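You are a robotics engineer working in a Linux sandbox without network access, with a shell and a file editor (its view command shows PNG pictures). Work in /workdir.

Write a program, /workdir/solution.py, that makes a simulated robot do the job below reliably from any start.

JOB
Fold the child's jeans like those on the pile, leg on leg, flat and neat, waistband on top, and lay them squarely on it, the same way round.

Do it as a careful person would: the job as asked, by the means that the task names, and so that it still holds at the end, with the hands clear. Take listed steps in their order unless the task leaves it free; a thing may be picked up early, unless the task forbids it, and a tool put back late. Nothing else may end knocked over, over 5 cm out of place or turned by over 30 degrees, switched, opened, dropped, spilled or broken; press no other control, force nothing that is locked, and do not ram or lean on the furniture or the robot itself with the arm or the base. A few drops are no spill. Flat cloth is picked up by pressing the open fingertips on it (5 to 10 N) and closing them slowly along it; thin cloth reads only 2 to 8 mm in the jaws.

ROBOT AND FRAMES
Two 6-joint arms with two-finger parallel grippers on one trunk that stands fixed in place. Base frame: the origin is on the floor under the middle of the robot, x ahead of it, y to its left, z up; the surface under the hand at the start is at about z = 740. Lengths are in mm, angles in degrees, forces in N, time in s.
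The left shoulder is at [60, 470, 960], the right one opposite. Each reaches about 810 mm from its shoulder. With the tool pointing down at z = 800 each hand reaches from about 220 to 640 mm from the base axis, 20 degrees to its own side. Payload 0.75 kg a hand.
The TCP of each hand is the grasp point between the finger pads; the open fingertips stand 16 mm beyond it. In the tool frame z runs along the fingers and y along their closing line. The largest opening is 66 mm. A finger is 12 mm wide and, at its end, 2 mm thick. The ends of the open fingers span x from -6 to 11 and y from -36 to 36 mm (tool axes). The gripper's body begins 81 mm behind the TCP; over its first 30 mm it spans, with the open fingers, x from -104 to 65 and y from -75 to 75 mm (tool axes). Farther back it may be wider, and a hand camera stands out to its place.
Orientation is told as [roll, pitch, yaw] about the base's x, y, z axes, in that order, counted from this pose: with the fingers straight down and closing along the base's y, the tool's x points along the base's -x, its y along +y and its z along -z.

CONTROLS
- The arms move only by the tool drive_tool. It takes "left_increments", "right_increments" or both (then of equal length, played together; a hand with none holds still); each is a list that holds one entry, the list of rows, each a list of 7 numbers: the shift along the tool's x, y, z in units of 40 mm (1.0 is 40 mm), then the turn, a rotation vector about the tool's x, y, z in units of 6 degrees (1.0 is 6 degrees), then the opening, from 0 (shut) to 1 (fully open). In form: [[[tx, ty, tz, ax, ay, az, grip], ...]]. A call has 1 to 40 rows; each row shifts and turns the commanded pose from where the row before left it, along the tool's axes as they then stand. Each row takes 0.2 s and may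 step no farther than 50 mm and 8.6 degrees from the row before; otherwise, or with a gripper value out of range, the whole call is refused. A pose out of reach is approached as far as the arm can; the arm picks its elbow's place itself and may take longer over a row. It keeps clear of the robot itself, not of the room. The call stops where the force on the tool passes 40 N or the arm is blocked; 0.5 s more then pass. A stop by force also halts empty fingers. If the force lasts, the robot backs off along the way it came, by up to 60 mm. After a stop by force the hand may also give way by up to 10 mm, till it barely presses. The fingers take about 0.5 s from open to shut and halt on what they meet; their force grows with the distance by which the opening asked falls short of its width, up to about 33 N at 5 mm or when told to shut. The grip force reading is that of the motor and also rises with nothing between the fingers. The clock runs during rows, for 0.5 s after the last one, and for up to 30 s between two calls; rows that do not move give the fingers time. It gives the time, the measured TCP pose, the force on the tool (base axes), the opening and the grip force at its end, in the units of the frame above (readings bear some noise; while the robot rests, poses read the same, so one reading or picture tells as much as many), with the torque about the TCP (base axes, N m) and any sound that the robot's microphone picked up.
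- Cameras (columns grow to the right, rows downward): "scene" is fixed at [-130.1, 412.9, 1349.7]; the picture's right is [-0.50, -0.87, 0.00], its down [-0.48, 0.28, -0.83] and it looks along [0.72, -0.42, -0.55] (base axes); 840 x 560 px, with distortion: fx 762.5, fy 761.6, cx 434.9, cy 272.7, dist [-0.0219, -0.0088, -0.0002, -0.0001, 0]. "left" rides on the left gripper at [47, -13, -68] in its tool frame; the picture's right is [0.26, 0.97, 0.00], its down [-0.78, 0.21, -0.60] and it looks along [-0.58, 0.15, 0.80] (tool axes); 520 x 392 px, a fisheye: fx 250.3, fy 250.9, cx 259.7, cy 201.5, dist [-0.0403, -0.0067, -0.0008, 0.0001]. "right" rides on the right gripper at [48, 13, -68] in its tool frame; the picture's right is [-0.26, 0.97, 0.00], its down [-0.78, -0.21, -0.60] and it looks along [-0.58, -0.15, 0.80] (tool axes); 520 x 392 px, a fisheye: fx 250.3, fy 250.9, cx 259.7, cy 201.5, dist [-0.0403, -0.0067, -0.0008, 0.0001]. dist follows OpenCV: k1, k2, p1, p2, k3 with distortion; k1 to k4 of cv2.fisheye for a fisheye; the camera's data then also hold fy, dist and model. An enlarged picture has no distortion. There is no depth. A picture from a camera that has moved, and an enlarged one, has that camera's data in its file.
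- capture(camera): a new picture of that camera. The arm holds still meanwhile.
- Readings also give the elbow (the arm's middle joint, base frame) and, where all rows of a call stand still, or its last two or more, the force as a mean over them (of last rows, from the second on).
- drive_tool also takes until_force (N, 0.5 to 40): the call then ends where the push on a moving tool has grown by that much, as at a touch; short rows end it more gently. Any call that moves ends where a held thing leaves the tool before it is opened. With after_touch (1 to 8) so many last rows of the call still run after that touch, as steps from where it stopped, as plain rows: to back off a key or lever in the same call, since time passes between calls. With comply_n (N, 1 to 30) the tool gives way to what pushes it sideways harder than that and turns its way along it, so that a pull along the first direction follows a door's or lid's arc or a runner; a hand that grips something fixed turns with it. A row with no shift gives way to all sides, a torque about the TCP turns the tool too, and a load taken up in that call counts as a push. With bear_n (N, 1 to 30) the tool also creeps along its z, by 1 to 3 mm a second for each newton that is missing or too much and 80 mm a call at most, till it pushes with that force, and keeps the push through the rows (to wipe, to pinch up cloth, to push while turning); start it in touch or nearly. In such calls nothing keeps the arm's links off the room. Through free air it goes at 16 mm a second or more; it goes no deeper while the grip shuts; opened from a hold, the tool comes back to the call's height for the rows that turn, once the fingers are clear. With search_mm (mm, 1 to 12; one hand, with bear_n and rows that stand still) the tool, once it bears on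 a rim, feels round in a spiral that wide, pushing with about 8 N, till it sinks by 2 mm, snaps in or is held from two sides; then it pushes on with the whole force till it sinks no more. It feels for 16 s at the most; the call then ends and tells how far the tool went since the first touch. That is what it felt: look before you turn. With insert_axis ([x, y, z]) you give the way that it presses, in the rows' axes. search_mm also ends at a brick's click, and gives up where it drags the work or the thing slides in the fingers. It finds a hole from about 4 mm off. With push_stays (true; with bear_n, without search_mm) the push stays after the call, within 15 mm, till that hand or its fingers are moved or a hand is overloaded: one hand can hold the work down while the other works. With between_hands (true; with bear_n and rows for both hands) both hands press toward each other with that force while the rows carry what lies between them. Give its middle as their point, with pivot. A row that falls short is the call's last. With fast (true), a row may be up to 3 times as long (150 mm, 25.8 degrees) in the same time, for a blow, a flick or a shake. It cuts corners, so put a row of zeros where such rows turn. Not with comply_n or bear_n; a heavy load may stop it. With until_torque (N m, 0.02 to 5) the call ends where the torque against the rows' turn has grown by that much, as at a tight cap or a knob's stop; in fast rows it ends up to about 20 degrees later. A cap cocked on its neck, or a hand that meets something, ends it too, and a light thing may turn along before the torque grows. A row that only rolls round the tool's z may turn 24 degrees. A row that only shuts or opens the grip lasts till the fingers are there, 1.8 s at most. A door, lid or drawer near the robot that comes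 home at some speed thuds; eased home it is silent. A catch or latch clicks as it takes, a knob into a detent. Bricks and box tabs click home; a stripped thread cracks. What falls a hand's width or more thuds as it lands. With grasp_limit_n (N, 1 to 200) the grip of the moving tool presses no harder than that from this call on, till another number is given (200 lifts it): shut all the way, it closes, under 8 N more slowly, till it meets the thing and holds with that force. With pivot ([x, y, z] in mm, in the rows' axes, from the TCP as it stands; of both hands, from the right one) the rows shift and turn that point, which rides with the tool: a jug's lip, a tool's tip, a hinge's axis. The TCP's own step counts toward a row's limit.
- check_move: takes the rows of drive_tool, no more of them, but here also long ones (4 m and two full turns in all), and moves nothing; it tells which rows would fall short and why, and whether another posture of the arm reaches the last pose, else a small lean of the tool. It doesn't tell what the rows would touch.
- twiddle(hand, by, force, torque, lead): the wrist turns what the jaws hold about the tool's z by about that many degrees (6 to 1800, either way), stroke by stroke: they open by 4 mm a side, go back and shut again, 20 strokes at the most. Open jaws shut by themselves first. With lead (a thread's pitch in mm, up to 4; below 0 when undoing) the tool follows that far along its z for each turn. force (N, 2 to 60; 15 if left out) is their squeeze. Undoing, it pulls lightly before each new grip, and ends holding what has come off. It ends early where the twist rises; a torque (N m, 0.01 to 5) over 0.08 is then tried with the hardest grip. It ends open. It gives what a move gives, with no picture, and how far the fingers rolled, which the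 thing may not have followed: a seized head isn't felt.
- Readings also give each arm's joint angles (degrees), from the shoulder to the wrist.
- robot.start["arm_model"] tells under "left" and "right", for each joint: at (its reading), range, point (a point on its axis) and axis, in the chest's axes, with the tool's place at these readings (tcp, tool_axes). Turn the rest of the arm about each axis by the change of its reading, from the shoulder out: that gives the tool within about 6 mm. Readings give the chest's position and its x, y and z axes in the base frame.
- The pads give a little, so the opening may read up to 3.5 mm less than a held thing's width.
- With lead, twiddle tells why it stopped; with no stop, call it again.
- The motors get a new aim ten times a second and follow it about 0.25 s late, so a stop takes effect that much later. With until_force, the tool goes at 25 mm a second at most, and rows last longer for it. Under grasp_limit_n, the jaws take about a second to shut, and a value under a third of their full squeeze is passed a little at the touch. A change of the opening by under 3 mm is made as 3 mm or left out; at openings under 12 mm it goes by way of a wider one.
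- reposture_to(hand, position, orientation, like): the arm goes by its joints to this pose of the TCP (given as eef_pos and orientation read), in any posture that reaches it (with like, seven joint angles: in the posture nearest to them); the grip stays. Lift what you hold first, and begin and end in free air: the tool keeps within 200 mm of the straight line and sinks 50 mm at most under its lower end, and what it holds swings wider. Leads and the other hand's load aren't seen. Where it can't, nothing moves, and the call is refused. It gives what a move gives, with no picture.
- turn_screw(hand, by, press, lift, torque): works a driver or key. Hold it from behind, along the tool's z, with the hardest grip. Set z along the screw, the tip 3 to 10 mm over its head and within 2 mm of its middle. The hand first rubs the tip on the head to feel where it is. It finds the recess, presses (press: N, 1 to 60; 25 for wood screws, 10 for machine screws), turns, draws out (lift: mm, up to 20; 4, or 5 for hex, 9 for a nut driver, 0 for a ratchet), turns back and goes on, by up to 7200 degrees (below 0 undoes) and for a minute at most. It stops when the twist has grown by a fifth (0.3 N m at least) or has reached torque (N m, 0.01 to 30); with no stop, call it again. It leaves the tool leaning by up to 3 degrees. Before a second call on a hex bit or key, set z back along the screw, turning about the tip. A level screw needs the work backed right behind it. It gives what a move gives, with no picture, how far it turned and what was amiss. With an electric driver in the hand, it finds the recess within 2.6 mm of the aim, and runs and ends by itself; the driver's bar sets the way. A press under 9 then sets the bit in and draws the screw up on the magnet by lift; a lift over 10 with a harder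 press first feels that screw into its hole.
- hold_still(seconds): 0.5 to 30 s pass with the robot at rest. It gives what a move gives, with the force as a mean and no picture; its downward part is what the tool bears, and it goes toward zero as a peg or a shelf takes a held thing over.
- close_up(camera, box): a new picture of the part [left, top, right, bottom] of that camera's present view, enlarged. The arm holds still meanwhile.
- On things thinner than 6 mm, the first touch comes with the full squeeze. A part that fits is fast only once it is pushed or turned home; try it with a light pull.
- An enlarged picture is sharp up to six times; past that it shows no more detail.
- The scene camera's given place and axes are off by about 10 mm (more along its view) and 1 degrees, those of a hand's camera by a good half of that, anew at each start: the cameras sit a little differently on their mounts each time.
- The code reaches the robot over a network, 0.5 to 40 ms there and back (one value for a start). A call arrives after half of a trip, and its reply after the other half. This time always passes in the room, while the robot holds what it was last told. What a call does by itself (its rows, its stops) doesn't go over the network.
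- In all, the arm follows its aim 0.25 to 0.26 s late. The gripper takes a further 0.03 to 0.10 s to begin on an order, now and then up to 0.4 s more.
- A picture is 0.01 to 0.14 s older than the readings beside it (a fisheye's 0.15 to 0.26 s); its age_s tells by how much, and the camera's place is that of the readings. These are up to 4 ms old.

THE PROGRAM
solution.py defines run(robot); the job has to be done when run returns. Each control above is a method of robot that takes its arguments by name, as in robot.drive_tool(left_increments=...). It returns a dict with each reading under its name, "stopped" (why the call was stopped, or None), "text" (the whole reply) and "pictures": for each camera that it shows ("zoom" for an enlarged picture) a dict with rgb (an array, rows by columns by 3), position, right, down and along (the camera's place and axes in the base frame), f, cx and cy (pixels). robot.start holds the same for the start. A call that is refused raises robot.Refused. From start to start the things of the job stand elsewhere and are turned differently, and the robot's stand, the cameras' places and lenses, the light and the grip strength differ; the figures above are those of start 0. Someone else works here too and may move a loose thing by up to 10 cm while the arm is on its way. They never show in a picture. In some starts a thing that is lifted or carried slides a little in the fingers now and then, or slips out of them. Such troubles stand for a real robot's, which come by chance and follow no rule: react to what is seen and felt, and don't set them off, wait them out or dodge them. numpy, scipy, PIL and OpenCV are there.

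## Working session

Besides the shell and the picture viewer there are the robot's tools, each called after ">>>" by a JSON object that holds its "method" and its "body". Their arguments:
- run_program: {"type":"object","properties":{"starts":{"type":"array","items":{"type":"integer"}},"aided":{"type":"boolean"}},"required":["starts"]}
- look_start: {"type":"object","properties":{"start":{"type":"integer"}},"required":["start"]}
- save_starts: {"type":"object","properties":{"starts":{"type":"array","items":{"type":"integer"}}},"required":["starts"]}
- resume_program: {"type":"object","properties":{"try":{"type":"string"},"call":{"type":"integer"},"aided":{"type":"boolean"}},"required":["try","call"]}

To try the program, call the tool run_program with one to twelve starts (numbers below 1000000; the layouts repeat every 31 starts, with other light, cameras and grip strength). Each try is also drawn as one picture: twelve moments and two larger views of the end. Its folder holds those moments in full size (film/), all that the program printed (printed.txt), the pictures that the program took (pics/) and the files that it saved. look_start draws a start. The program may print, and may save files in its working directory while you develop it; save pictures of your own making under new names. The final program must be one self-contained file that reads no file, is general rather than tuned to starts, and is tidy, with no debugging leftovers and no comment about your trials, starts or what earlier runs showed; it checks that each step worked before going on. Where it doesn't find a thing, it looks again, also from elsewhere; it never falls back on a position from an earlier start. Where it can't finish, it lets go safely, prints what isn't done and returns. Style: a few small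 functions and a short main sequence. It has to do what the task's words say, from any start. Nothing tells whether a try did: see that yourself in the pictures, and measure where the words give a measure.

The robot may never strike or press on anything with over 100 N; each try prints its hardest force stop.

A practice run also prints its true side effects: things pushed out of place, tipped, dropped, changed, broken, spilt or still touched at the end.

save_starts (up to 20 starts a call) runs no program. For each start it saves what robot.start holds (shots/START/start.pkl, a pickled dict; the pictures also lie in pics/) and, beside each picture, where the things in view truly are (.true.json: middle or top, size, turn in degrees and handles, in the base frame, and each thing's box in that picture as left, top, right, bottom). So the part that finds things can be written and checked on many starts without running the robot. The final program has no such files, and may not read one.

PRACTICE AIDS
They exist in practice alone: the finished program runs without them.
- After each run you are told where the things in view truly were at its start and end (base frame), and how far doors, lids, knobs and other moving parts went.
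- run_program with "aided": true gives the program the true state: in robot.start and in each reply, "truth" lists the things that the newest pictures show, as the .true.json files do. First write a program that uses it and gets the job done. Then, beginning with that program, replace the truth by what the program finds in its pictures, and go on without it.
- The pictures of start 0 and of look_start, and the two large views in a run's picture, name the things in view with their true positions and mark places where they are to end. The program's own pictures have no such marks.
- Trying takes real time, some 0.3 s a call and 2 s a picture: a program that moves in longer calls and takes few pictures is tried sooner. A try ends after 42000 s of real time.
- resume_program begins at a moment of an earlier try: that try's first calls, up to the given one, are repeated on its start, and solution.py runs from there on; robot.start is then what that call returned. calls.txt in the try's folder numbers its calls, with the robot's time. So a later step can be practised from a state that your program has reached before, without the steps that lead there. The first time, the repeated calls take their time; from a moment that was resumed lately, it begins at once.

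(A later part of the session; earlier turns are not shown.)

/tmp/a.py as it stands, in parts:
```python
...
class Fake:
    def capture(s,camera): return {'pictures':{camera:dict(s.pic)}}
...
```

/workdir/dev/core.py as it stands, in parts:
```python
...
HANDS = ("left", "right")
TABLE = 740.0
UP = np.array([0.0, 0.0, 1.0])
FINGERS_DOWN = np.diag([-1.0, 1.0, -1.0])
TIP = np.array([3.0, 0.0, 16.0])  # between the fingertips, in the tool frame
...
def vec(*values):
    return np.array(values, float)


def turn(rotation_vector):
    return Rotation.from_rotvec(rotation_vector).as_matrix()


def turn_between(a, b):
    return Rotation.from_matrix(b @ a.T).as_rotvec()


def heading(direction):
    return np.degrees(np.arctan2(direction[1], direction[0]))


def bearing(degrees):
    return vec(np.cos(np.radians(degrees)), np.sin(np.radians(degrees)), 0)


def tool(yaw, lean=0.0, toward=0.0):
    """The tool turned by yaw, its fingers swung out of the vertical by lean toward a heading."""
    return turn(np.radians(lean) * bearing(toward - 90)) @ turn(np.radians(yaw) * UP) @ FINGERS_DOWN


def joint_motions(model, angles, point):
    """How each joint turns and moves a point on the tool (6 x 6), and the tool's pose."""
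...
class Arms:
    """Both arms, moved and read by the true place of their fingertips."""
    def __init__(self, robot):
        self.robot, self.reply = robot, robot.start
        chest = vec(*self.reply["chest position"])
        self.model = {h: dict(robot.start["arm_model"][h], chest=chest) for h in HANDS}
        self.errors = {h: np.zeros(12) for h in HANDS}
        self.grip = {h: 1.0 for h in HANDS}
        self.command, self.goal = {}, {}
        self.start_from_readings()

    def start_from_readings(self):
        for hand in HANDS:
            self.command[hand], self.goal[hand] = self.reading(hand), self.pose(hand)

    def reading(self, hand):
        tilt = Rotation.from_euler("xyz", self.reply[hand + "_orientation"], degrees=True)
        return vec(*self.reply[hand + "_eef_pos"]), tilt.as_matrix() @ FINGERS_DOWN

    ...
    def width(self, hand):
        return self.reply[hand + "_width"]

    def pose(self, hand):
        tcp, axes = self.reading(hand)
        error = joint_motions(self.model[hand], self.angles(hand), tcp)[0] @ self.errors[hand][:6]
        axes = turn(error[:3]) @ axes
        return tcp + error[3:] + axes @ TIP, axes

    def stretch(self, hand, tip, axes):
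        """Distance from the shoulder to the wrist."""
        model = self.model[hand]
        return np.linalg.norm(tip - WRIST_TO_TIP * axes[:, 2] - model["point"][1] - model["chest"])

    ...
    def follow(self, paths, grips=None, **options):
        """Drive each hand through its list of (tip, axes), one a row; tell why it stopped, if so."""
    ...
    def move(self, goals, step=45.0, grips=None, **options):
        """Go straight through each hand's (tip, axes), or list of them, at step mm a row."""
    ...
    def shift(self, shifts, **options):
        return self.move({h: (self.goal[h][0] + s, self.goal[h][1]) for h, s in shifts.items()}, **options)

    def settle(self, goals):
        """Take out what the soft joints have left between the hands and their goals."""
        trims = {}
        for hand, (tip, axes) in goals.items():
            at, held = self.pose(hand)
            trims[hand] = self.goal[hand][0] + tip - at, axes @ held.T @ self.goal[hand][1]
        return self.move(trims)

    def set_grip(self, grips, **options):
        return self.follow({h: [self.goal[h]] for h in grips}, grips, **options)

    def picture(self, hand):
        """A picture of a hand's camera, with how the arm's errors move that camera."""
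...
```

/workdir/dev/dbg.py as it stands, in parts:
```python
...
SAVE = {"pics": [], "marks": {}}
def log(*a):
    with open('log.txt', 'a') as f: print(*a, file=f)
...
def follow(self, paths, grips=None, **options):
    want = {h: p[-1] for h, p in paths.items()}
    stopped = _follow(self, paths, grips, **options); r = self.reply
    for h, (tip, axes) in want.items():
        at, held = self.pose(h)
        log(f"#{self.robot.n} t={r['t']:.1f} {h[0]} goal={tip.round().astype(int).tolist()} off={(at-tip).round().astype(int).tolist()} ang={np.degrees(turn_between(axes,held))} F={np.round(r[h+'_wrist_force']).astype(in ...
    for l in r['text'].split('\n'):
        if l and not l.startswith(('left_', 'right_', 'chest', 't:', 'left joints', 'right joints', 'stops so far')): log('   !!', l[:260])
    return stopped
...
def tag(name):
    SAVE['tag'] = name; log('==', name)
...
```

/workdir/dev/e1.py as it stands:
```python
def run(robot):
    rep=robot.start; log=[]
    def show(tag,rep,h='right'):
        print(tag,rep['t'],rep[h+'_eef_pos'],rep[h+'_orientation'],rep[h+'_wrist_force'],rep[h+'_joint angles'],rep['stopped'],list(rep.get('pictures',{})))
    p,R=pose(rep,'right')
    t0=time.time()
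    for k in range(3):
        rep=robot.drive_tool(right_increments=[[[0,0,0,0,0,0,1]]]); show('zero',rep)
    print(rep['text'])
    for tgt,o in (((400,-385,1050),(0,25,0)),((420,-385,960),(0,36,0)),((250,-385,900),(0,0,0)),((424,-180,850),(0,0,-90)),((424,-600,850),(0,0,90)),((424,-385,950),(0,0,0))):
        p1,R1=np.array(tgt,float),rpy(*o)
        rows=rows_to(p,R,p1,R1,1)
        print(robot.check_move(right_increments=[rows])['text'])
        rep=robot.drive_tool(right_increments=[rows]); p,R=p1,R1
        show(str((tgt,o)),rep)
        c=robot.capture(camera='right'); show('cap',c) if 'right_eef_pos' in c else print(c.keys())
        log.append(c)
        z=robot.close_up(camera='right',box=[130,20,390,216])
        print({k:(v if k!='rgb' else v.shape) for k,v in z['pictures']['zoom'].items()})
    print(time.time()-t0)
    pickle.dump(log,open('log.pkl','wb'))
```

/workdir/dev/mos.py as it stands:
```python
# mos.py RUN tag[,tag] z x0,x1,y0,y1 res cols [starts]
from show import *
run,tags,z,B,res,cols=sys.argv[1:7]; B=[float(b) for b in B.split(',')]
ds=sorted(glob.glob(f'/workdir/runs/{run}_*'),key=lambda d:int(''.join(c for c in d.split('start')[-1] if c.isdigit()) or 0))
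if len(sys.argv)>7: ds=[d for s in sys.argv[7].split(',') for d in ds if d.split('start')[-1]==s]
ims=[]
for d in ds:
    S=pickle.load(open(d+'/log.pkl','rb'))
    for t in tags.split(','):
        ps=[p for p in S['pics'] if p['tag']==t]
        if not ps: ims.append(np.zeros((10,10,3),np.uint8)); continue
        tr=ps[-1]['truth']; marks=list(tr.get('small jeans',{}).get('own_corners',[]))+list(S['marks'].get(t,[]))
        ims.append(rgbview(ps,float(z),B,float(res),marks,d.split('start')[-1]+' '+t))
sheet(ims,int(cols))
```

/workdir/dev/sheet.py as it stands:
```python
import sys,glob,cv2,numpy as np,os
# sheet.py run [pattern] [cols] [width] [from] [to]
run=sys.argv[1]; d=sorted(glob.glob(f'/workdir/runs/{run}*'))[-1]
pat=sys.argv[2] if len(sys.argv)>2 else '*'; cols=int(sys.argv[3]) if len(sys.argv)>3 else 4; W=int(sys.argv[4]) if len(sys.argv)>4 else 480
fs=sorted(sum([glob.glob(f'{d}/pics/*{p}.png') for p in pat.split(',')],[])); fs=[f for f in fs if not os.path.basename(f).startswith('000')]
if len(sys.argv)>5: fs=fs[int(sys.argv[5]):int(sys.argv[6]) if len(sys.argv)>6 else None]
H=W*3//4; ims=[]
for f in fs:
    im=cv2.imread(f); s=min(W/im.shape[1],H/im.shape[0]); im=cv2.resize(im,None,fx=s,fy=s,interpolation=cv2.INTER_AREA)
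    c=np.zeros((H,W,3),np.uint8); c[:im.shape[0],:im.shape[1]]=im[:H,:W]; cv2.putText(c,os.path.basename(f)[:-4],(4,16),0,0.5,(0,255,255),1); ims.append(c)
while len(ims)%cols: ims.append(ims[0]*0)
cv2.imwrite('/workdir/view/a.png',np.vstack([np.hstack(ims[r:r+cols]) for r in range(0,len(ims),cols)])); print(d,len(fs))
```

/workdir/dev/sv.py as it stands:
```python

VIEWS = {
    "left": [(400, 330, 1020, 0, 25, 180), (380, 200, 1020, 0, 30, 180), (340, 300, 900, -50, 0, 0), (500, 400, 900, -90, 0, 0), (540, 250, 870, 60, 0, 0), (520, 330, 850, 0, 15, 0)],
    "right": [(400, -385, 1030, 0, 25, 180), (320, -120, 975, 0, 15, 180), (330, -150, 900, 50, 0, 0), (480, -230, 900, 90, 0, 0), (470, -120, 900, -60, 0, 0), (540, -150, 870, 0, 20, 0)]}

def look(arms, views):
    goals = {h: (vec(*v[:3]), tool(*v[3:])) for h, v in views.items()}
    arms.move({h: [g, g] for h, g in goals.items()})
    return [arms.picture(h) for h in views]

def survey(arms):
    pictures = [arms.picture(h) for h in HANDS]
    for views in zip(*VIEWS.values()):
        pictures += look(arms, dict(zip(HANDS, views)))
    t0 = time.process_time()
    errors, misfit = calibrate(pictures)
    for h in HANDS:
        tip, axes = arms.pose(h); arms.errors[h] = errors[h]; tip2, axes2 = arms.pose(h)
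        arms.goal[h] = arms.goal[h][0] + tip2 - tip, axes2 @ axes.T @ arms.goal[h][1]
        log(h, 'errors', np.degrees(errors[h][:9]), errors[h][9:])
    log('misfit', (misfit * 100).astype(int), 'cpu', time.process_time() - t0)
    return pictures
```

View /workdir/view/a.png

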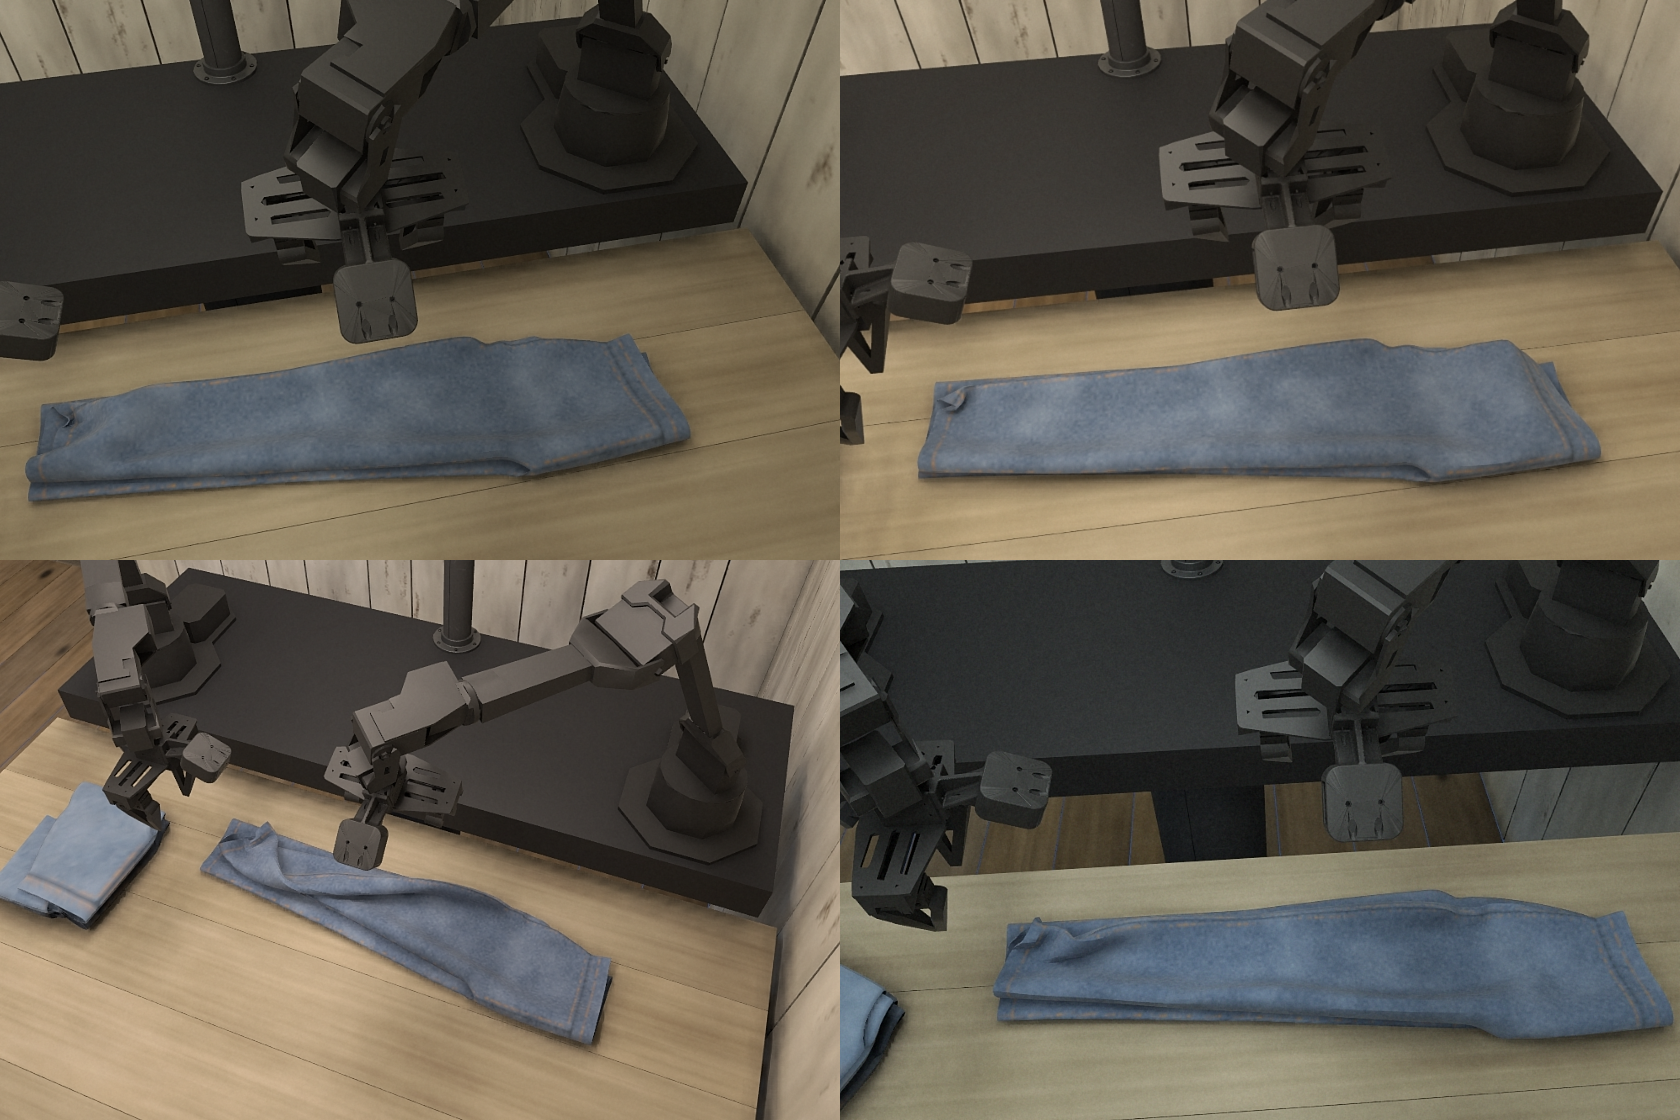

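```bash
cd /workdir
cat > dev/res.py <<'E'
# res.py RUN_START -> dev/state.py with the arm model and calibration, for resumed tries
import sys,pickle,re,numpy as np
d='/workdir/runs/'+sys.argv[1]; s=d.split('start')[-1]
S=pickle.load(open(d+'/log.pkl','rb'))
if 'state' in S: st=S['state']
else:
    st=dict(arm_model=pickle.load(open(f'/workdir/shots/{s}/start.pkl','rb'))['arm_model'],errors={})
    for h in('left','right'):
        p=[p for p in S['pics'] if p['hand']==h and p['tag']!='survey']
        st['errors'][h]=np.linalg.lstsq(np.vstack([q['motions'] for q in p]),np.concatenate([q['error'] for q in p]),rcond=1e-9)[0].tolist()
    st['things']=S['pics'][-1]['truth']
open('/workdir/dev/state.py','w').write('\nSTATE = '+repr(st)+'''
def resumed(robot):
    robot.start = dict(robot.start, arm_model=STATE['arm_model']); arms = Arms(robot); SAVE['state'] = STATE
    robot.things = dict(STATE['things'], **robot.things)
    arms.errors = {h: np.array(e) for h, e in STATE['errors'].items()}; arms.start_from_readings()
    arms.grip = {h: 1.0 if arms.width(h) > 40 else 0.0 for h in HANDS}
    return arms
''')
print({h:np.round(np.r_[np.degrees(e[:9]),e[9:]],1).tolist() for h,e in st['errors'].items()})
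E
python3 dev/res.py 010_start155; grep errors runs/010_start155/log.txt; tail -12 runs/010_start155/calls.txt
cat > dev/e7.py <<'E'

def arc(start, end, height, count):
    return [start + (end - start) * (1 - np.cos(np.pi * s)) / 2 + UP * height * np.sin(np.pi * s) for s in np.arange(1, count + 1) / count]

def reach(arms, hand, tip, axes):
    """Lean the tool away from its shoulder just enough to reach."""
    away = heading(tip - arms.model[hand]["point"][1])
    for lean in range(0, 50, 2):
        leaned = turn(np.radians(lean) * bearing(away - 90)) @ axes
        if arms.stretch(hand, tip, leaned) < 580: break
    return tip, leaned

def views(arms, robot, name, left=(340, 330, 1000, 0, 25, 180), right=(300, -120, 960, 0, 18, 180)):
    tag(name); look(arms, {h: v for h, v in dict(left=left, right=right).items() if v}); robot.capture(camera='scene')

def main(robot):
    arms = resumed(robot); robot.capture(camera='left')
    K = np.array(robot.things['small jeans']['own_corners']); hem, waist = K[0] * [1, 1, 0], K[3] * [1, 1, 0]
    U = bearing(heading(hem - waist) + 5.5); W = bearing(heading(U) + 90); O = waist + 125 * W + TABLE * UP
    az = heading(W); log('az', az, 'O', O)
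    spots = {'left': (O + 45 * U - 70 * W, -U), 'right': (O + 602 * U - 135 * W, U)}
    at = lambda z: {h: (p + 33 * d + z * UP, tool(az)) for h, (p, d) in spots.items()}
    tag('pinch')
    arms.move({h: [at(90)[h], at(35)[h]] for h in HANDS}); arms.settle(at(35)); [arms.picture(h) for h in HANDS]
    arms.shift({h: -33 * UP for h in HANDS}, step=12)
    arms.shift({h: -40 * d for h, (p, d) in spots.items()}, step=4.01, grips={h: 0.0 for h in HANDS}, grasp_limit_n=15)
    arms.follow({h: [arms.goal[h]] * 2 for h in HANDS}); [arms.picture(h) for h in HANDS]; robot.capture(camera='scene')
    tag('carry')
    phi = 25; n = bearing(phi); U2 = bearing(phi - 90); C = vec(420, 150, TABLE)
    O2 = C - 349 * U2 + 93 * n
    Q = lambda u, v, z, s=0: O2 + (u + s) * U2 - v * n + z * UP
    arms.move({'left': [(spots['left'][0] + 30 * UP, tool(az)), (Q(45, 70, 30, 130), tool(phi)), (Q(45, 70, 20, 130), tool(phi))],
               'right': [(spots['right'][0] + 40 * UP, tool(az)), (Q(602, 135, 70, 130) - 8 * U2, tool(phi)), (Q(602, 135, 70, 130), tool(phi))]}, step=25)
    robot.capture(camera='scene')
    tag('fold2')
    path = [reach(arms, 'right', p, tool(phi)) for p in arc(Q(602, 135, 40, 130), Q(2 * 468 - 602, 122, 28, 130), 80, 14)[1:]]
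    arms.follow({'right': path}); arms.settle({'right': path[-1]}); robot.capture(camera='scene'); arms.picture('right')
    arms.set_grip({'right': 1.0}); arms.shift({'right': 80 * UP}, step=30)
    views(arms, robot, 'after2', None, (350, -60, 960, 20, 5, 180))
    tag('fold3')
    arms.move({'left': (Q(45, 70, 25), tool(phi))}, step=20)
    path = [reach(arms, 'left', p, tool(phi)) for p in arc(Q(45, 70, 25), Q(2 * 230 - 45, 70, 40), 135, 18)]
    arms.follow({'left': path[:9]}); robot.capture(camera='scene'); arms.follow({'left': path[9:]})
    arms.settle({'left': path[-1]}); robot.capture(camera='scene'); arms.picture('left')
    arms.set_grip({'left': 1.0}); arms.shift({'left': 80 * UP}, step=30)
    views(arms, robot, 'after3', (380, 190, 1000, 0, 22, 180), (330, -60, 900, 60, 0, 0))
E
cat dev/core.py dev/dbg.py dev/state.py dev/sv.py dev/e7.py > solution.py && python3 -c "import solution"
```

```text
{'left': [-0.2, 0.1, -0.1, 0.4, 0.2, -7.0, -0.3, -0.2, 0.0, -2.6, -3.7, 0.5], 'right': [-1.5, -0.9, 1.0, 4.5, -0.6, -1.3, 0.1, -0.1, 0.1, 0.6, -0.3, -1.4]}
left errors [-0.2  0.1 -0.1  0.4  0.2 -7.  -0.3 -0.2  0. ] [-2.6 -3.7  0.5]
right errors [-1.5 -0.9  1.   4.5 -0.6 -1.3  0.1 -0.1  0.1] [ 0.6 -0.3 -1.4]
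34 35.9 s capture
35 36.0 s capture
36 36.0 s capture
37 37.2 s drive_tool
38 38.3 s drive_tool
39 42.7 s drive_tool
40 42.8 s capture
41 42.8 s capture
42 46.0 s drive_tool
43 46.0 s capture
44 46.1 s capture
45 46.1 s capture
```

>>> {"method": "resume_program", "body": {"try": "010_start155", "call": 39, "aided": true}}

```text
start 155: the program ran to its end; ended at 74 s after 35 calls; force stops 0; side effects: none; picture: runs/011_start155/film.png
truly, at the start (base frame, mm): small jeans middle [449.0, 107.0, 744.0], its own corners (two of the hem, then the upper outer ends) [[270.0, -217.0, 749.0], [645.0, -207.0, 749.0], [568.0, 435.0, 748.0], [317.0, 428.0, 751.0]], the middle of its top edge [441.0, 432.0, 742.0], 100% lying open; pitcher middle [753.0, 510.0, 825.0], turned -99.0 degrees; folded jeans middle [424.0, -385.0, 779.0], turned -90.0 degrees; folded jeans middle [421.0, -388.0, 753.0], turned -93.0 degrees
truly, at the end (base frame, mm): small jeans middle [420.0, 135.0, 756.0], its own corners (two of the hem, then the upper outer ends) [[349.0, 152.0, 760.0], [363.0, 175.0, 752.0], [428.0, 32.0, 777.0], [427.0, 49.0, 789.0]], the middle of its top edge [532.0, 86.0, 786.0], 22% lying open; folded jeans middle [424.0, -385.0, 779.0], turned -90.0 degrees; folded jeans middle [421.0, -388.0, 753.0], turned -93.0 degrees
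```

```bash
cd /workdir && ls runs | tail -3 && cut -c1-190 runs/011*/log.txt && python3 dev/sheet.py 011 scene,left,right 5 370
```

```text
010_start8
010_start93
011_start155
      truth own [[267, -214, 749], [293, -185, 757], [313, 413, 765], [331, 429, 748]] box [[442, 430], [331, 429], [267, -214], [375, -214]] top 786.0 neck [439.0, 429.0, 761.0]
az -0.18412450086402998 O [456.  428.6 740. ]
== pinch
#2 t=44.7 l goal=[386, 417, 775] off=[4, -3, 4] ang=[-0.6  0.1  0.2] F=[1, -2, 2] w=66.1 
#2 t=44.7 r goal=[319, -206, 775] off=[1, 5, 8] ang=[ 0.9 -0.5 -0.5] F=[2, 1, 2] w=65.7 
#3 t=45.5 l goal=[382, 420, 771] off=[4, -4, 3] ang=[-0.6 -0.3  0.1] F=[1, -1, 2] w=66.1 
#3 t=45.5 r goal=[318, -210, 767] off=[1, 6, 7] ang=[ 1.1 -0.5 -0.6] F=[1, 1, 2] w=65.7 
      truth own [[269, -213, 749], [296, -183, 756], [317, 412, 769], [331, 429, 748]] box [[442, 430], [331, 429], [269, -213], [376, -213]] top 779.0 neck [439.0, 429.0, 760.0]
#6 t=46.8 l goal=[382, 420, 738] off=[5, -3, 7] ang=[-0.4 -0.4  0.1] F=[-1, 0, 12] w=65.9 
#6 t=46.8 r goal=[318, -210, 734] off=[3, 7, 12] ang=[ 1.4 -1.   0.1] F=[-1, -2, 14] w=65.3 
      truth own [[284, -201, 752], [300, -162, 759], [321, 403, 768], [343, 417, 756]] box [[431, 420], [321, 403], [280, -203], [367, -201]] top 784.0 neck [427.0, 414.0, 765.0]
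#7 t=49.3 l goal=[382, 380, 738] off=[4, 0, 7] ang=[-0.5 -0.9  0.1] F=[-4, 5, 13] w=18.0 {'grasp_limit_n': 15}
#7 t=49.3 r goal=[318, -170, 734] off=[6, 3, 12] ang=[ 1.2 -0.7 -0.8] F=[-1, -6, 14] w=16.4 {'grasp_limit_n': 15}
      truth own [[285, -200, 751], [302, -161, 757], [322, 400, 773], [344, 415, 760]] box [[429, 420], [345, 418], [280, -201], [366, -201]] top 785.0 neck [423.0, 412.0, 766.0]
#8 t=50.4 l goal=[382, 380, 738] off=[4, -2, 7] ang=[-0.5 -0.8  0.2] F=[-4, 4, 16] w=9.4 
#8 t=50.4 r goal=[318, -170, 734] off=[7, 4, 12] ang=[ 1.1 -0.9 -0.5] F=[-1, -6, 16] w=11.5 
== carry
      truth own [[528, -258, 791], [514, -221, 819], [297, 312, 782], [309, 332, 767]] box [[574, -238], [390, 372], [310, 337], [529, -262]] top 840.0 neck [389.0, 362.0, 775.0]
#12 t=53.7 l goal=[367, 317, 760] off=[-1, 0, 1] ang=[-0.1  0.4 -0.2] F=[-2, 2, 2] w=4.7 
#12 t=53.7 r goal=[544, -215, 810] off=[-3, 3, 1] ang=[ 0.9  0.5 -0.6] F=[-10, -4, 0] w=6.8 
== fold2
      truth own [[426, 9, 799], [417, 32, 780], [297, 312, 782], [310, 332, 767]] box [[545, -67], [391, 372], [311, 337], [428, -104]] top 812.0 neck [389.0, 362.0, 775.0]
#14 t=56.9 r goal=[442, 34, 768] off=[5, 1, 8] ang=[ 0.2  0.1 -0.5] F=[2, 1, 1] w=6.7 
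      truth own [[423, 10, 787], [416, 35, 770], [298, 312, 782], [310, 332, 767]] box [[545, -67], [391, 372], [311, 337], [428, -104]] top 806.0 neck [389.0, 362.0, 775.0]
#15 t=57.6 r goal=[438, 32, 760] off=[4, 1, 2] ang=[ 0.3  0.2 -0.7] F=[4, 3, 2] w=6.7 
      truth own [[433, -15, 785], [408, 52, 770], [298, 312, 782], [310, 332, 767]] box [[546, -71], [391, 372], [311, 337], [430, -108]] top 801.0 neck [389.0, 362.0, 775.0]
#18 t=58.9 r goal=[438, 32, 760] off=[3, 1, 2] ang=[ 0.2  0.3 -0.6] F=[3, 2, 0] w=66.1 
      truth own [[413, 17, 801], [404, 60, 761], [298, 312, 782], [310, 332, 767]] box [[546, -71], [391, 372], [311, 337], [431, -111]] top 816.0 neck [389.0, 362.0, 775.0]
#19 t=60.1 r goal=[438, 32, 840] off=[-1, -4, -23] ang=[-1.5  1.6 -0.4] F=[-1, -1, -3] w=66.1 
== after2
      truth own [[390, 42, 774], [403, 60, 760], [298, 312, 782], [310, 332, 767]] box [[546, -70], [391, 371], [311, 337], [431, -111]] top 786.0 neck [389.0, 361.0, 775.0]
#20 t=61.7 r goal=[350, -60, 960] off=[2, 2, -12] ang=[-0.6  0.5 -0.3] F=[6, 9, 2] w=66.1 
== fold3
      truth own [[354, 152, 774], [366, 171, 760], [242, 422, 780], [252, 438, 762]] box [[517, 50], [335, 483], [242, 422], [405, 1]] top 786.0 neck [335.0, 475.0, 772.0]
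#23 t=63.7 l goal=[312, 435, 765] off=[-2, -4, -5] ang=[-0.1  1.4  0. ] F=[5, -1, -3] w=4.7 
      truth own [[353, 154, 775], [365, 174, 760], [320, 268, 929], [332, 288, 923]] box [[516, 53], [380, 342], [276, 255], [404, 4]] top 935.0 neck [399.0, 314.0, 935.0]
#24 t=66.1 l goal=[391, 268, 908] off=[-2, 3, 0] ang=[-0.1  0.6 -0. ] F=[-6, 4, -1] w=4.7 
      truth own [[350, 151, 760], [363, 174, 753], [403, 76, 806], [415, 99, 810]] box [[516, 53], [439, 282], [295, 212], [404, 5]] top 819.0 neck [492.0, 135.0, 819.0]
#26 t=68.5 l goal=[469, 100, 780] off=[-2, 2, 0] ang=[ 0.6  1.  -0.1] F=[-6, 6, 2] w=4.9 
      truth own [[350, 151, 761], [364, 174, 753], [408, 73, 807], [420, 95, 811]] box [[516, 53], [439, 282], [295, 211], [404, 5]] top 819.0 neck [494.0, 131.0, 818.0]
#27 t=69.2 l goal=[470, 98, 780] off=[1, 0, -2] ang=[0.2 0.8 0.1] F=[2, -2, 2] w=4.9 
      truth own [[350, 152, 760], [364, 175, 752], [423, 38, 790], [423, 91, 817]] box [[516, 53], [438, 283], [294, 212], [404, 5]] top 819.0 neck [488.0, 125.0, 818.0]
#30 t=70.5 l goal=[470, 98, 780] off=[1, 0, -3] ang=[0.2 0.6 0.1] F=[3, -2, 0] w=66.1 
      truth own [[350, 152, 760], [364, 175, 752], [428, 33, 778], [428, 50, 790]] box [[532, 81], [438, 282], [295, 212], [404, 5]] top 797.0 neck [534.0, 85.0, 782.0]
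#31 t=71.6 l goal=[470, 98, 860] off=[-3, 4, -29] ang=[1.8 2.5 0.2] F=[-1, 1, -4] w=66.1 
== after3
#32 t=73.6 l goal=[380, 190, 1000] off=[5, -2, -16] ang=[1.3 1.5 0.2] F=[5, -4, 0] w=66.1 
#32 t=73.6 r goal=[330, -60, 900] off=[2, 0, -11] ang=[-1.2  1.1 -0.6] F=[4, 6, 0] w=66.1 
/workdir/runs/011_start155 17
```

View /workdir/view/a.png

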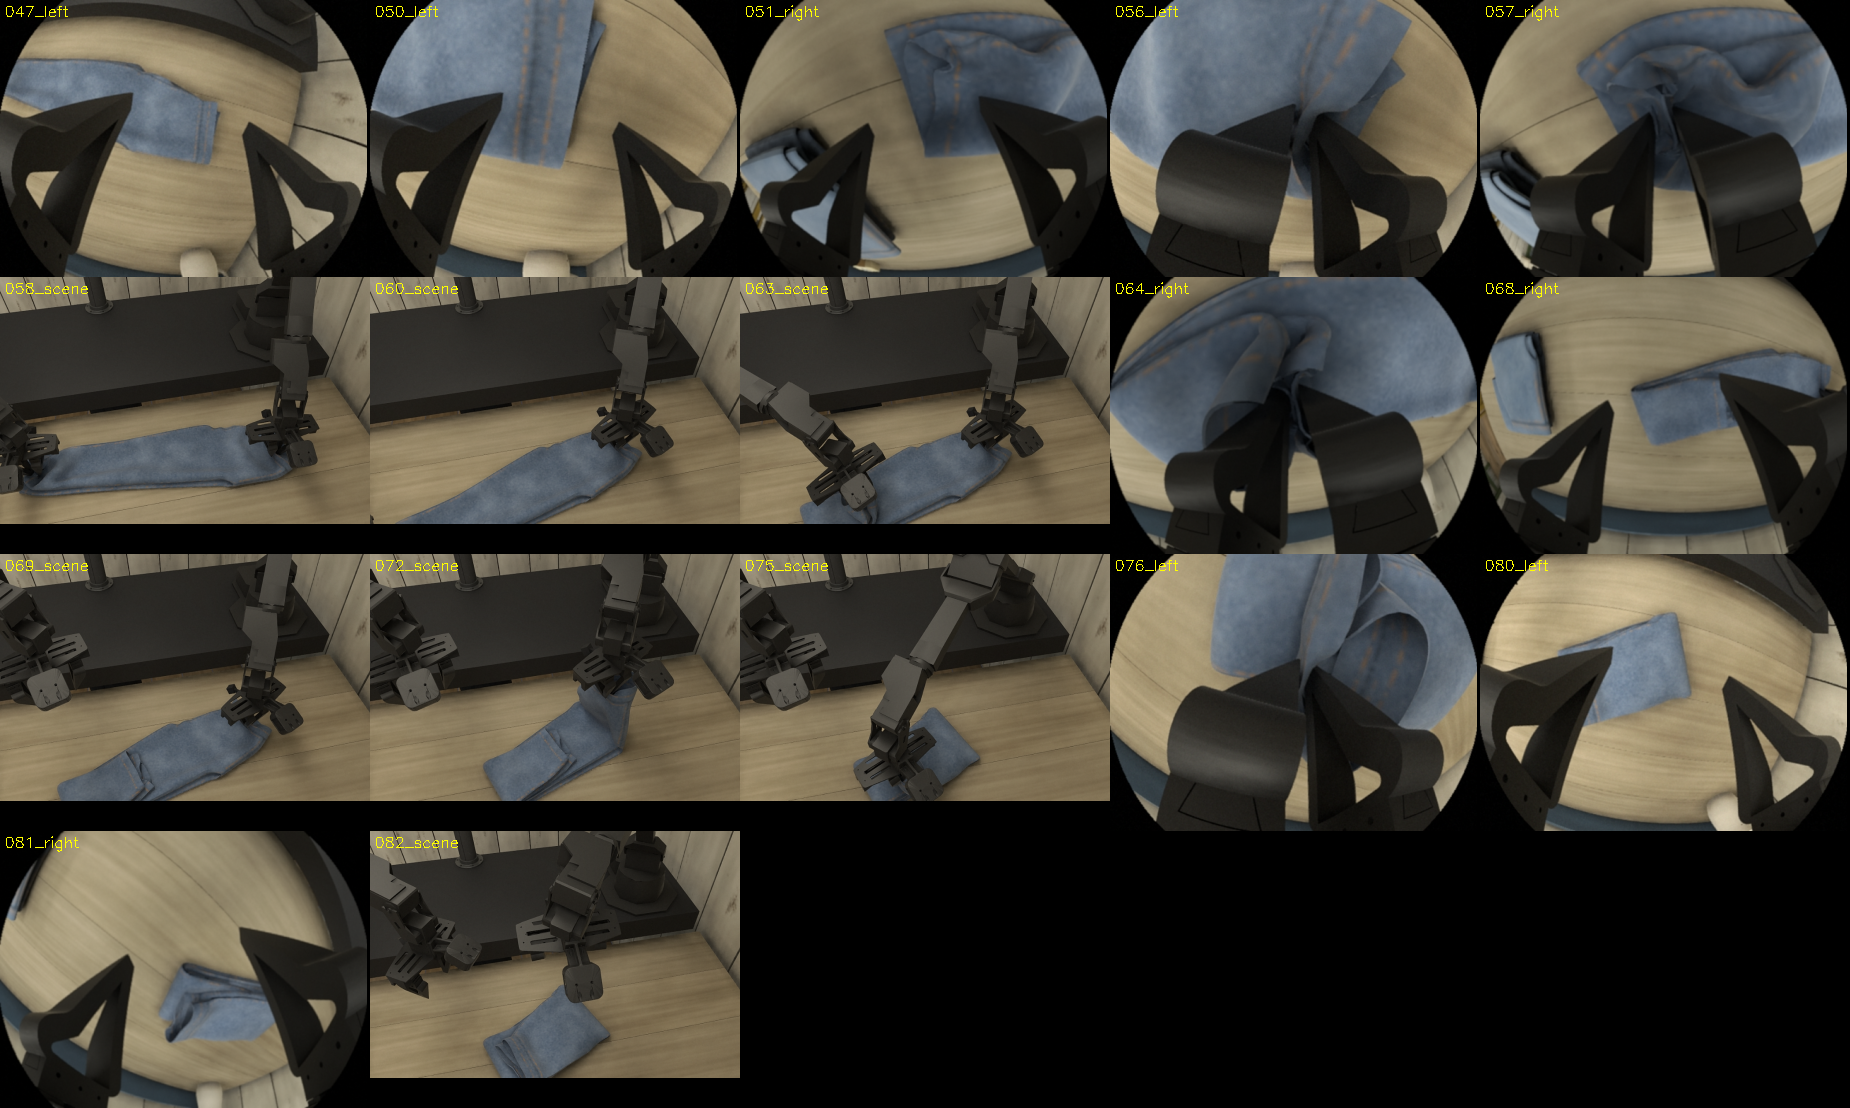

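```bash
cd /workdir
python3 - <<'E'
import cv2,numpy as np
d='/workdir/runs/011_start155/pics/'
def crop(f,b,s): 
    im=cv2.imread(d+f)[b[1]:b[3],b[0]:b[2]]; return cv2.resize(im,(600,450),interpolation=cv2.INTER_CUBIC)
ims=[crop('069_scene.png',(100,290,500,560),0),crop('082_scene.png',(220,310,580,560),0),crop('081_right.png',(200,160,420,325),0),crop('080_left.png',(110,60,330,225),0),crop('076_left.png',(80,0,520,330),0),crop('068_right.png',(200,70,520,260),0)]
cv2.imwrite('/workdir/view/a.png',np.clip(np.vstack([np.hstack(ims[:3]),np.hstack(ims[3:])])*1.5,0,255).astype(np.uint8))
E
tail -8 runs/011_start155/calls.txt
```

```text
67 69.2 s capture
68 69.3 s capture
69 70.5 s drive_tool
70 71.6 s drive_tool
71 73.6 s drive_tool
72 73.6 s capture
73 73.7 s capture
74 73.7 s capture
```

View /workdir/view/a.png

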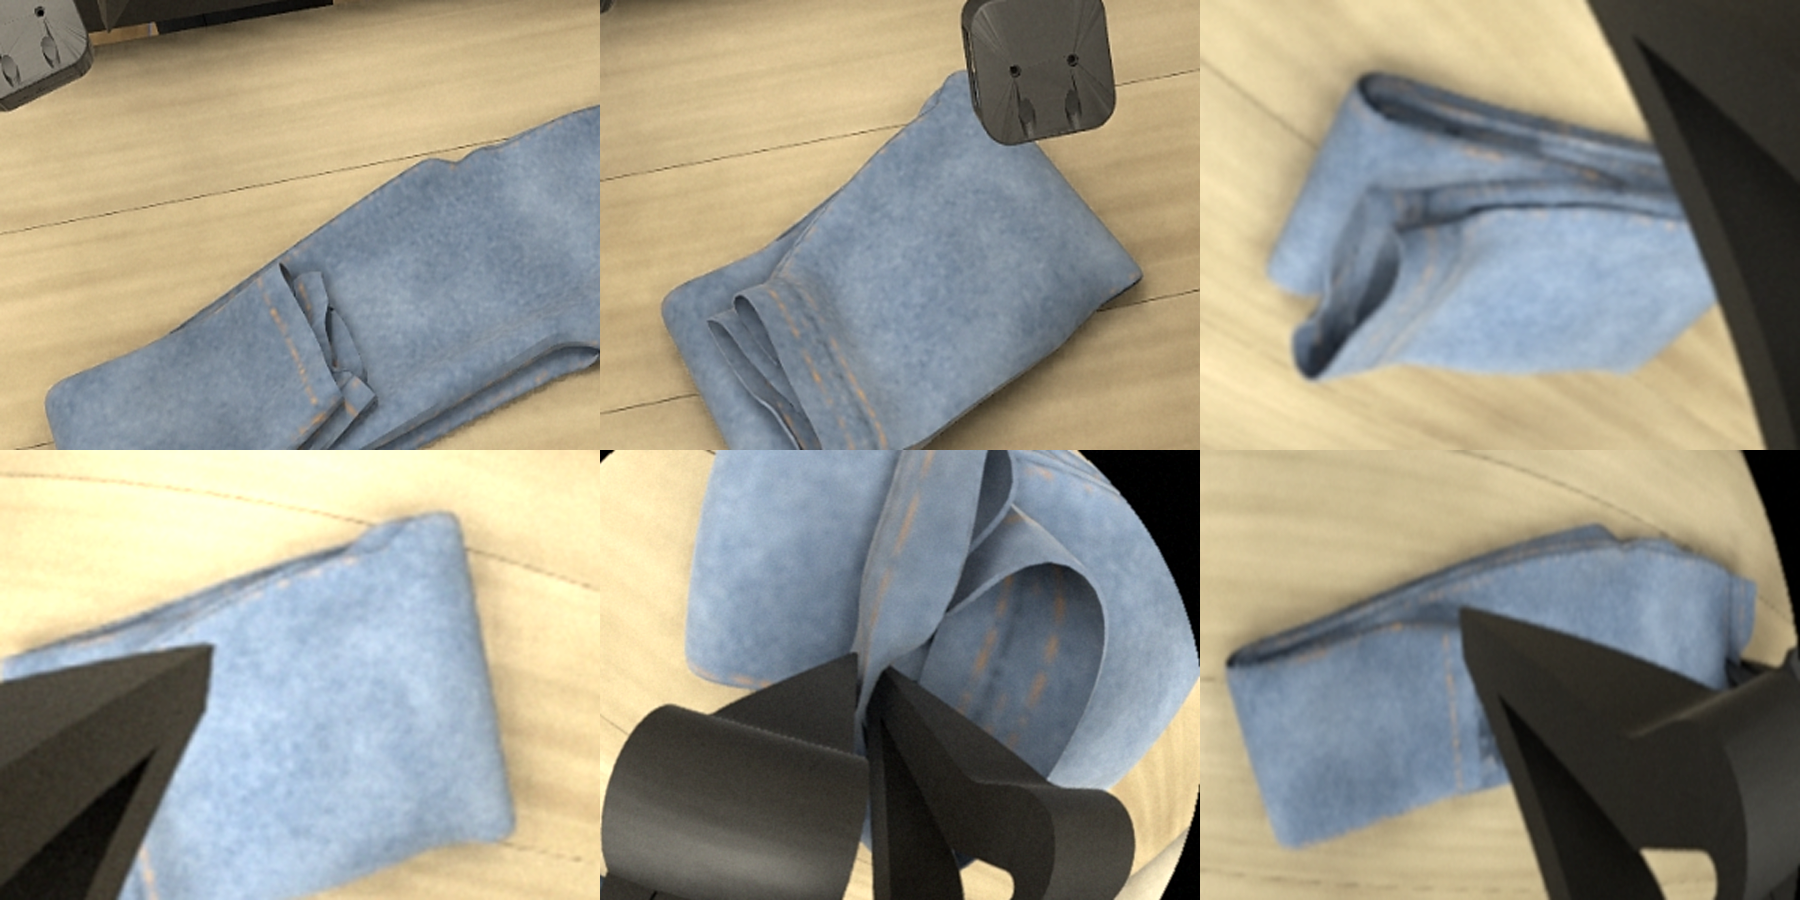

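```bash
cd /workdir/dev && cat > kin.py <<'E'
from show import *
st=pickle.load(open('/workdir/shots/0/start.pkl','rb'))
M={h:dict(st['arm_model'][h],chest=vec(0,0,960.1)) for h in HANDS}
def track(hand,poses,angles=None,n=12,show=True):
    m=M[hand]; a=vec(*m['at']) if angles is None else vec(*angles); mv=[any(x) for x in m['axis']]; w=vec(200,200,200,1,1,1)
    tcp,R=joint_motions(m,a,np.zeros(3))[1]; cur=(tcp+R@TIP,R); out=[]
    for tip,ax in poses:
        lo=np.full(7,1e9);hi=-lo; jump=0
        for k in range(1,n+1):
            p=cur[0]+(tip-cur[0])*k/n; Rk=turn(turn_between(cur[1],ax)*k/n)@cur[1]; t=p-Rk@TIP; a0=a.copy()
            for _ in range(8):
                J,(at,held)=joint_motions(m,a,t); miss=np.r_[turn_between(held,Rk),t-at]*w; S=J*w[:,None]
                a[mv]+=np.degrees(np.linalg.solve(S.T@S+20*np.eye(6),S.T@miss))
            lo=np.minimum(lo,a);hi=np.maximum(hi,a); jump=max(jump,np.abs(a-a0).max())
        cur=(tip,ax); bad=[i+1 for i,(r0,r1) in enumerate(m['range']) if mv[i] and (lo[i]<r0 or hi[i]>r1)]
        out.append((a.copy(),bad,np.linalg.norm(miss)))
        if show: print(tip.round(),a[mv].round(),'BAD' if bad else '',bad or '','miss %.0f jump %.0f'%(np.linalg.norm(miss),jump))
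    return out
if __name__=='__main__':
  for side in(90,-90):
    for tilt in (55,):
      print('side',side,'tilt',tilt)
      T=lambda hd,t=tilt:tool(hd+side,t,hd)
      track('right',[(vec(350,0,900),tool(28+side,20,28)),(vec(350,110,780),T(28)),(vec(390,130,770),T(28)),(vec(395,50,800),T(50)),(vec(400,-50,810),T(68)),(vec(410,-150,830),T(80)),(vec(420,-250,850),T(87)),(vec(424,-438,815),T(90,65)),(vec(480,-425,815),T(118,65)),(vec(590,-430,815),T(65,65)),(vec(360,-360,815),T(102,65))])
E
python3 kin.py; python3 mos.py 011 after3 765 250,580,-50,330 0.6 1
```

```text
side 90 tilt 55
[350.   0. 900.] [ 63.  31.  76. -13.  58. -49.]   miss 0 jump 10
[350. 110. 780.] [ 75.  54.  73. -79.  38.  18.]   miss 0 jump 7
[390. 130. 770.] [ 72.  62.  60. -72.  36.   7.]   miss 0 jump 1
[395.  50. 800.] [  60.   41.   96. -145.   15.   62.]   miss 0 jump 10
[400. -50. 810.] [  44.   32.  115. -228.   27.  120.] BAD [5] miss 0 jump 10
[ 410. -150.  830.] [  25.   26.  121. -263.   43.  132.] BAD [5] miss 0 jump 3
[ 420. -250.  850.] [   7.   23.  121. -286.   57.  135.] BAD [5] miss 0 jump 2
[ 424. -438.  815.] [ -24.   38.  109. -303.   81.  120.] BAD [5] miss 0 jump 3
[ 480. -425.  815.] [ -14.   56.   70. -316.  104.  128.] BAD [5] miss 0 jump 4
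[ 590. -430.  815.] [ -17.   46.   90. -282.   67.  138.] BAD [5] miss 0 jump 4
[ 360. -360.  815.] [ -14.   34.  120. -303.   78.  114.] BAD [5] miss 0 jump 3
side -90 tilt 55
[350.   0. 900.] [ 62.  30.  77. -13.  57. 130.]   miss 0 jump 7
[350. 110. 780.] [ 75.  54.  75. -80.  37. 199.] BAD [7] miss 0 jump 7
[390. 130. 770.] [ 71.  61.  62. -74.  36. 189.] BAD [7] miss 0 jump 1
[395.  50. 800.] [  60.   41.   97. -148.   15.  244.] BAD [7] miss 0 jump 10
[400. -50. 810.] [  43.   32.  114. -230.   27.  301.] BAD [5, 7] miss 0 jump 10
[ 410. -150.  830.] [  24.   26.  120. -265.   43.  313.] BAD [5, 7] miss 0 jump 3
[ 420. -250.  850.] [   7.   23.  119. -286.   57.  315.] BAD [5, 7] miss 0 jump 2
[ 424. -438.  815.] [ -24.   39.  107. -303.   82.  301.] BAD [5, 7] miss 0 jump 3
[ 480. -425.  815.] [ -14.   56.   68. -316.  105.  309.] BAD [5, 7] miss 0 jump 4
[ 590. -430.  815.] [ -17.   47.   88. -283.   67.  319.] BAD [5, 7] miss 0 jump 4
[ 360. -360.  815.] [ -13.   34.  119. -303.   78.  294.] BAD [5, 7] miss 0 jump 3
```

```bash
cd /workdir
python3 - <<'E'
s=open('/workdir/dev/core.py').read()
s=s.replace('''    def set_grip(self''','''    def reposture(self, hand, tip, axes, like):
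        """Go by the joints to a pose, in the posture nearest to the angles 'like'."""
        orientation = Rotation.from_matrix(axes @ FINGERS_DOWN).as_euler("xyz", degrees=True)
        self.reply = self.robot.reposture_to(hand=hand, position=(tip - axes @ TIP).tolist(),
                                             orientation=orientation.tolist(), like=like)
        self.command[hand], self.goal[hand] = self.reading(hand), self.pose(hand)

    def set_grip(self''')
open('/workdir/dev/core.py','w').write(s)
d=open('/workdir/dev/dbg.py').read()
d=d.replace('''w={r[h+'_width']}", options or '')''','''w={r[h+'_width']} J={np.round(r[h+'_joint angles']).astype(int)[4:].tolist()}", options or '')''')
open('/workdir/dev/dbg.py','w').write(d)
E
python3 dev/res.py 011_start155
cat > dev/e8.py <<'E'

def main(robot):
    arms = resumed(robot) if 'right_eef_pos' in robot.start else None
    box = lambda: np.array(robot.things['small jeans']['corners'])[:, :2]
    def see():
        arms.picture('left'); arms.picture('right'); robot.capture(camera='scene')
    arms.move({'left': [(vec(400, 230, 980), tool(-30, 15, 150))] * 2}); arms.picture('left')
    B = box(); A = B[np.argsort(B @ bearing(25)[:2])[:2]]; A = A[np.argsort(A[:, 1])]
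    hd = heading(A[1] - A[0]) - 90; n = bearing(hd); E = vec(*A.mean(0), TABLE); log('hd', hd, 'edge', E)
    T = lambda h, t: tool(h - 90, t, h)
    low = lambda d, z, t=57: (E + d * n + z * UP + 36 * (np.cos(np.radians(t)) * n + np.sin(np.radians(t)) * UP), T(hd, t))
    tag('scoop')
    arms.reposture('right', *low(-10, 90), [75, 54, 0, 75, 100, -37, 19]); log(arms.reply['text'][-600:])
    arms.move({'right': low(-20, 15)}, step=25); arms.settle({'right': low(-20, 15)}); see()
    arms.shift({'right': -19 * UP}, step=10)
    arms.shift({'right': 45 * n}, step=10); see()
    arms.shift({'right': 35 * n}, step=10); see()
    moved = (box().mean(0) - B.mean(0)) @ n[:2]; log('moved', moved)
    if moved > 30:
        tag('backstop')
        C = vec(*box().mean(0), TABLE) + 45 * n + 40 * bearing(hd + 90)
        R = tool(hd); 
        for lean in range(0, 45, 2):
            R = tool(hd, lean, hd)
            if arms.stretch('left', C, R) < 580: break
        arms.move({'left': [(C + 120 * UP, R), (C + 12 * UP, R)]}, step=30); robot.capture(camera='scene')
        arms.shift({'right': moved * n}, step=10); see()
        arms.set_grip({'right': 0.0}, grasp_limit_n=20); see()
        arms.move({'left': [(C + 120 * UP, R), (vec(400, 230, 980), tool(-30, 15, 150))]})
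    else:
        arms.set_grip({'right': 0.0}, grasp_limit_n=20); see()
    tag('drag')
    G = arms.goal['right'][0]; pile = vec(424, -385, 792)
    arms.move({'right': [(vec(G[0], G[1] - 20, 790), T(hd + 10, 68)), (vec(G[0], G[1] - 100, 800), T(56, 70)), (vec(410, -80, 805), T(73, 70))], 'left': [arms.goal['left'], arms.goal['left'], (vec(400, 60, 980), tool(-60, 10, 120))]}, step=20); see()
    arms.move({'right': [(vec(420, -190, 850), T(84, 70)), (vec(424, -300, 860), T(90, 70))]}, step=20); see()
    final = (pile + vec(0, -93 + 42, 22), T(90, 70))
    arms.move({'right': [(vec(424, -390, 850), T(90, 70)), final]}, step=20); arms.settle({'right': final}); see()
    tag('release')
    arms.shift({'right': 8 * UP}, step=4, grips={'right': 0.6}); see()
    arms.shift({'right': vec(0, -75, 5)}, step=15); arms.shift({'right': 120 * UP}, grips={'right': 1.0})
    tag('end')
    arms.reposture('right', vec(400, -385, 1030), tool(0, 25, 180), [14, 20, 0, 70, 0, 110, 14]); arms.move({'right': [arms.goal['right']] * 2}); see()
E
cat dev/core.py dev/dbg.py dev/state.py dev/sv.py dev/e8.py > solution.py && python3 -c "import solution"
```

```text
{'left': [-0.2, 0.1, -0.1, 0.4, 0.2, -7.0, -0.3, -0.2, 0.0, -2.6, -3.7, 0.5], 'right': [-1.5, -0.9, 1.0, 4.5, -0.6, -1.3, 0.1, -0.1, 0.1, 0.6, -0.3, -1.4]}
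```

>>> {"method": "resume_program", "body": {"try": "011_start155", "call": 71, "aided": true}}

```text
start 155: the program ran to its end; ended at 108 s after 45 calls; force stops 0; side effects: none; picture: runs/012_start155/film.png
truly, at the start (base frame, mm): small jeans middle [449.0, 107.0, 744.0], its own corners (two of the hem, then the upper outer ends) [[270.0, -217.0, 749.0], [645.0, -207.0, 749.0], [568.0, 435.0, 748.0], [317.0, 428.0, 751.0]], the middle of its top edge [441.0, 432.0, 742.0], 100% lying open; pitcher middle [753.0, 510.0, 825.0], turned -99.0 degrees; folded jeans middle [424.0, -385.0, 779.0], turned -90.0 degrees; folded jeans middle [421.0, -388.0, 753.0], turned -93.0 degrees
truly, at the end (base frame, mm): small jeans middle [445.0, -416.0, 814.0], its own corners (two of the hem, then the upper outer ends) [[403.0, -478.0, 815.0], [389.0, -451.0, 813.0], [540.0, -468.0, 792.0], [532.0, -474.0, 819.0]], the middle of its top edge [554.0, -365.0, 854.0], 18% lying open; folded jeans middle [424.0, -385.0, 779.0], turned -90.0 degrees; folded jeans middle [421.0, -388.0, 753.0], turned -93.0 degrees
```

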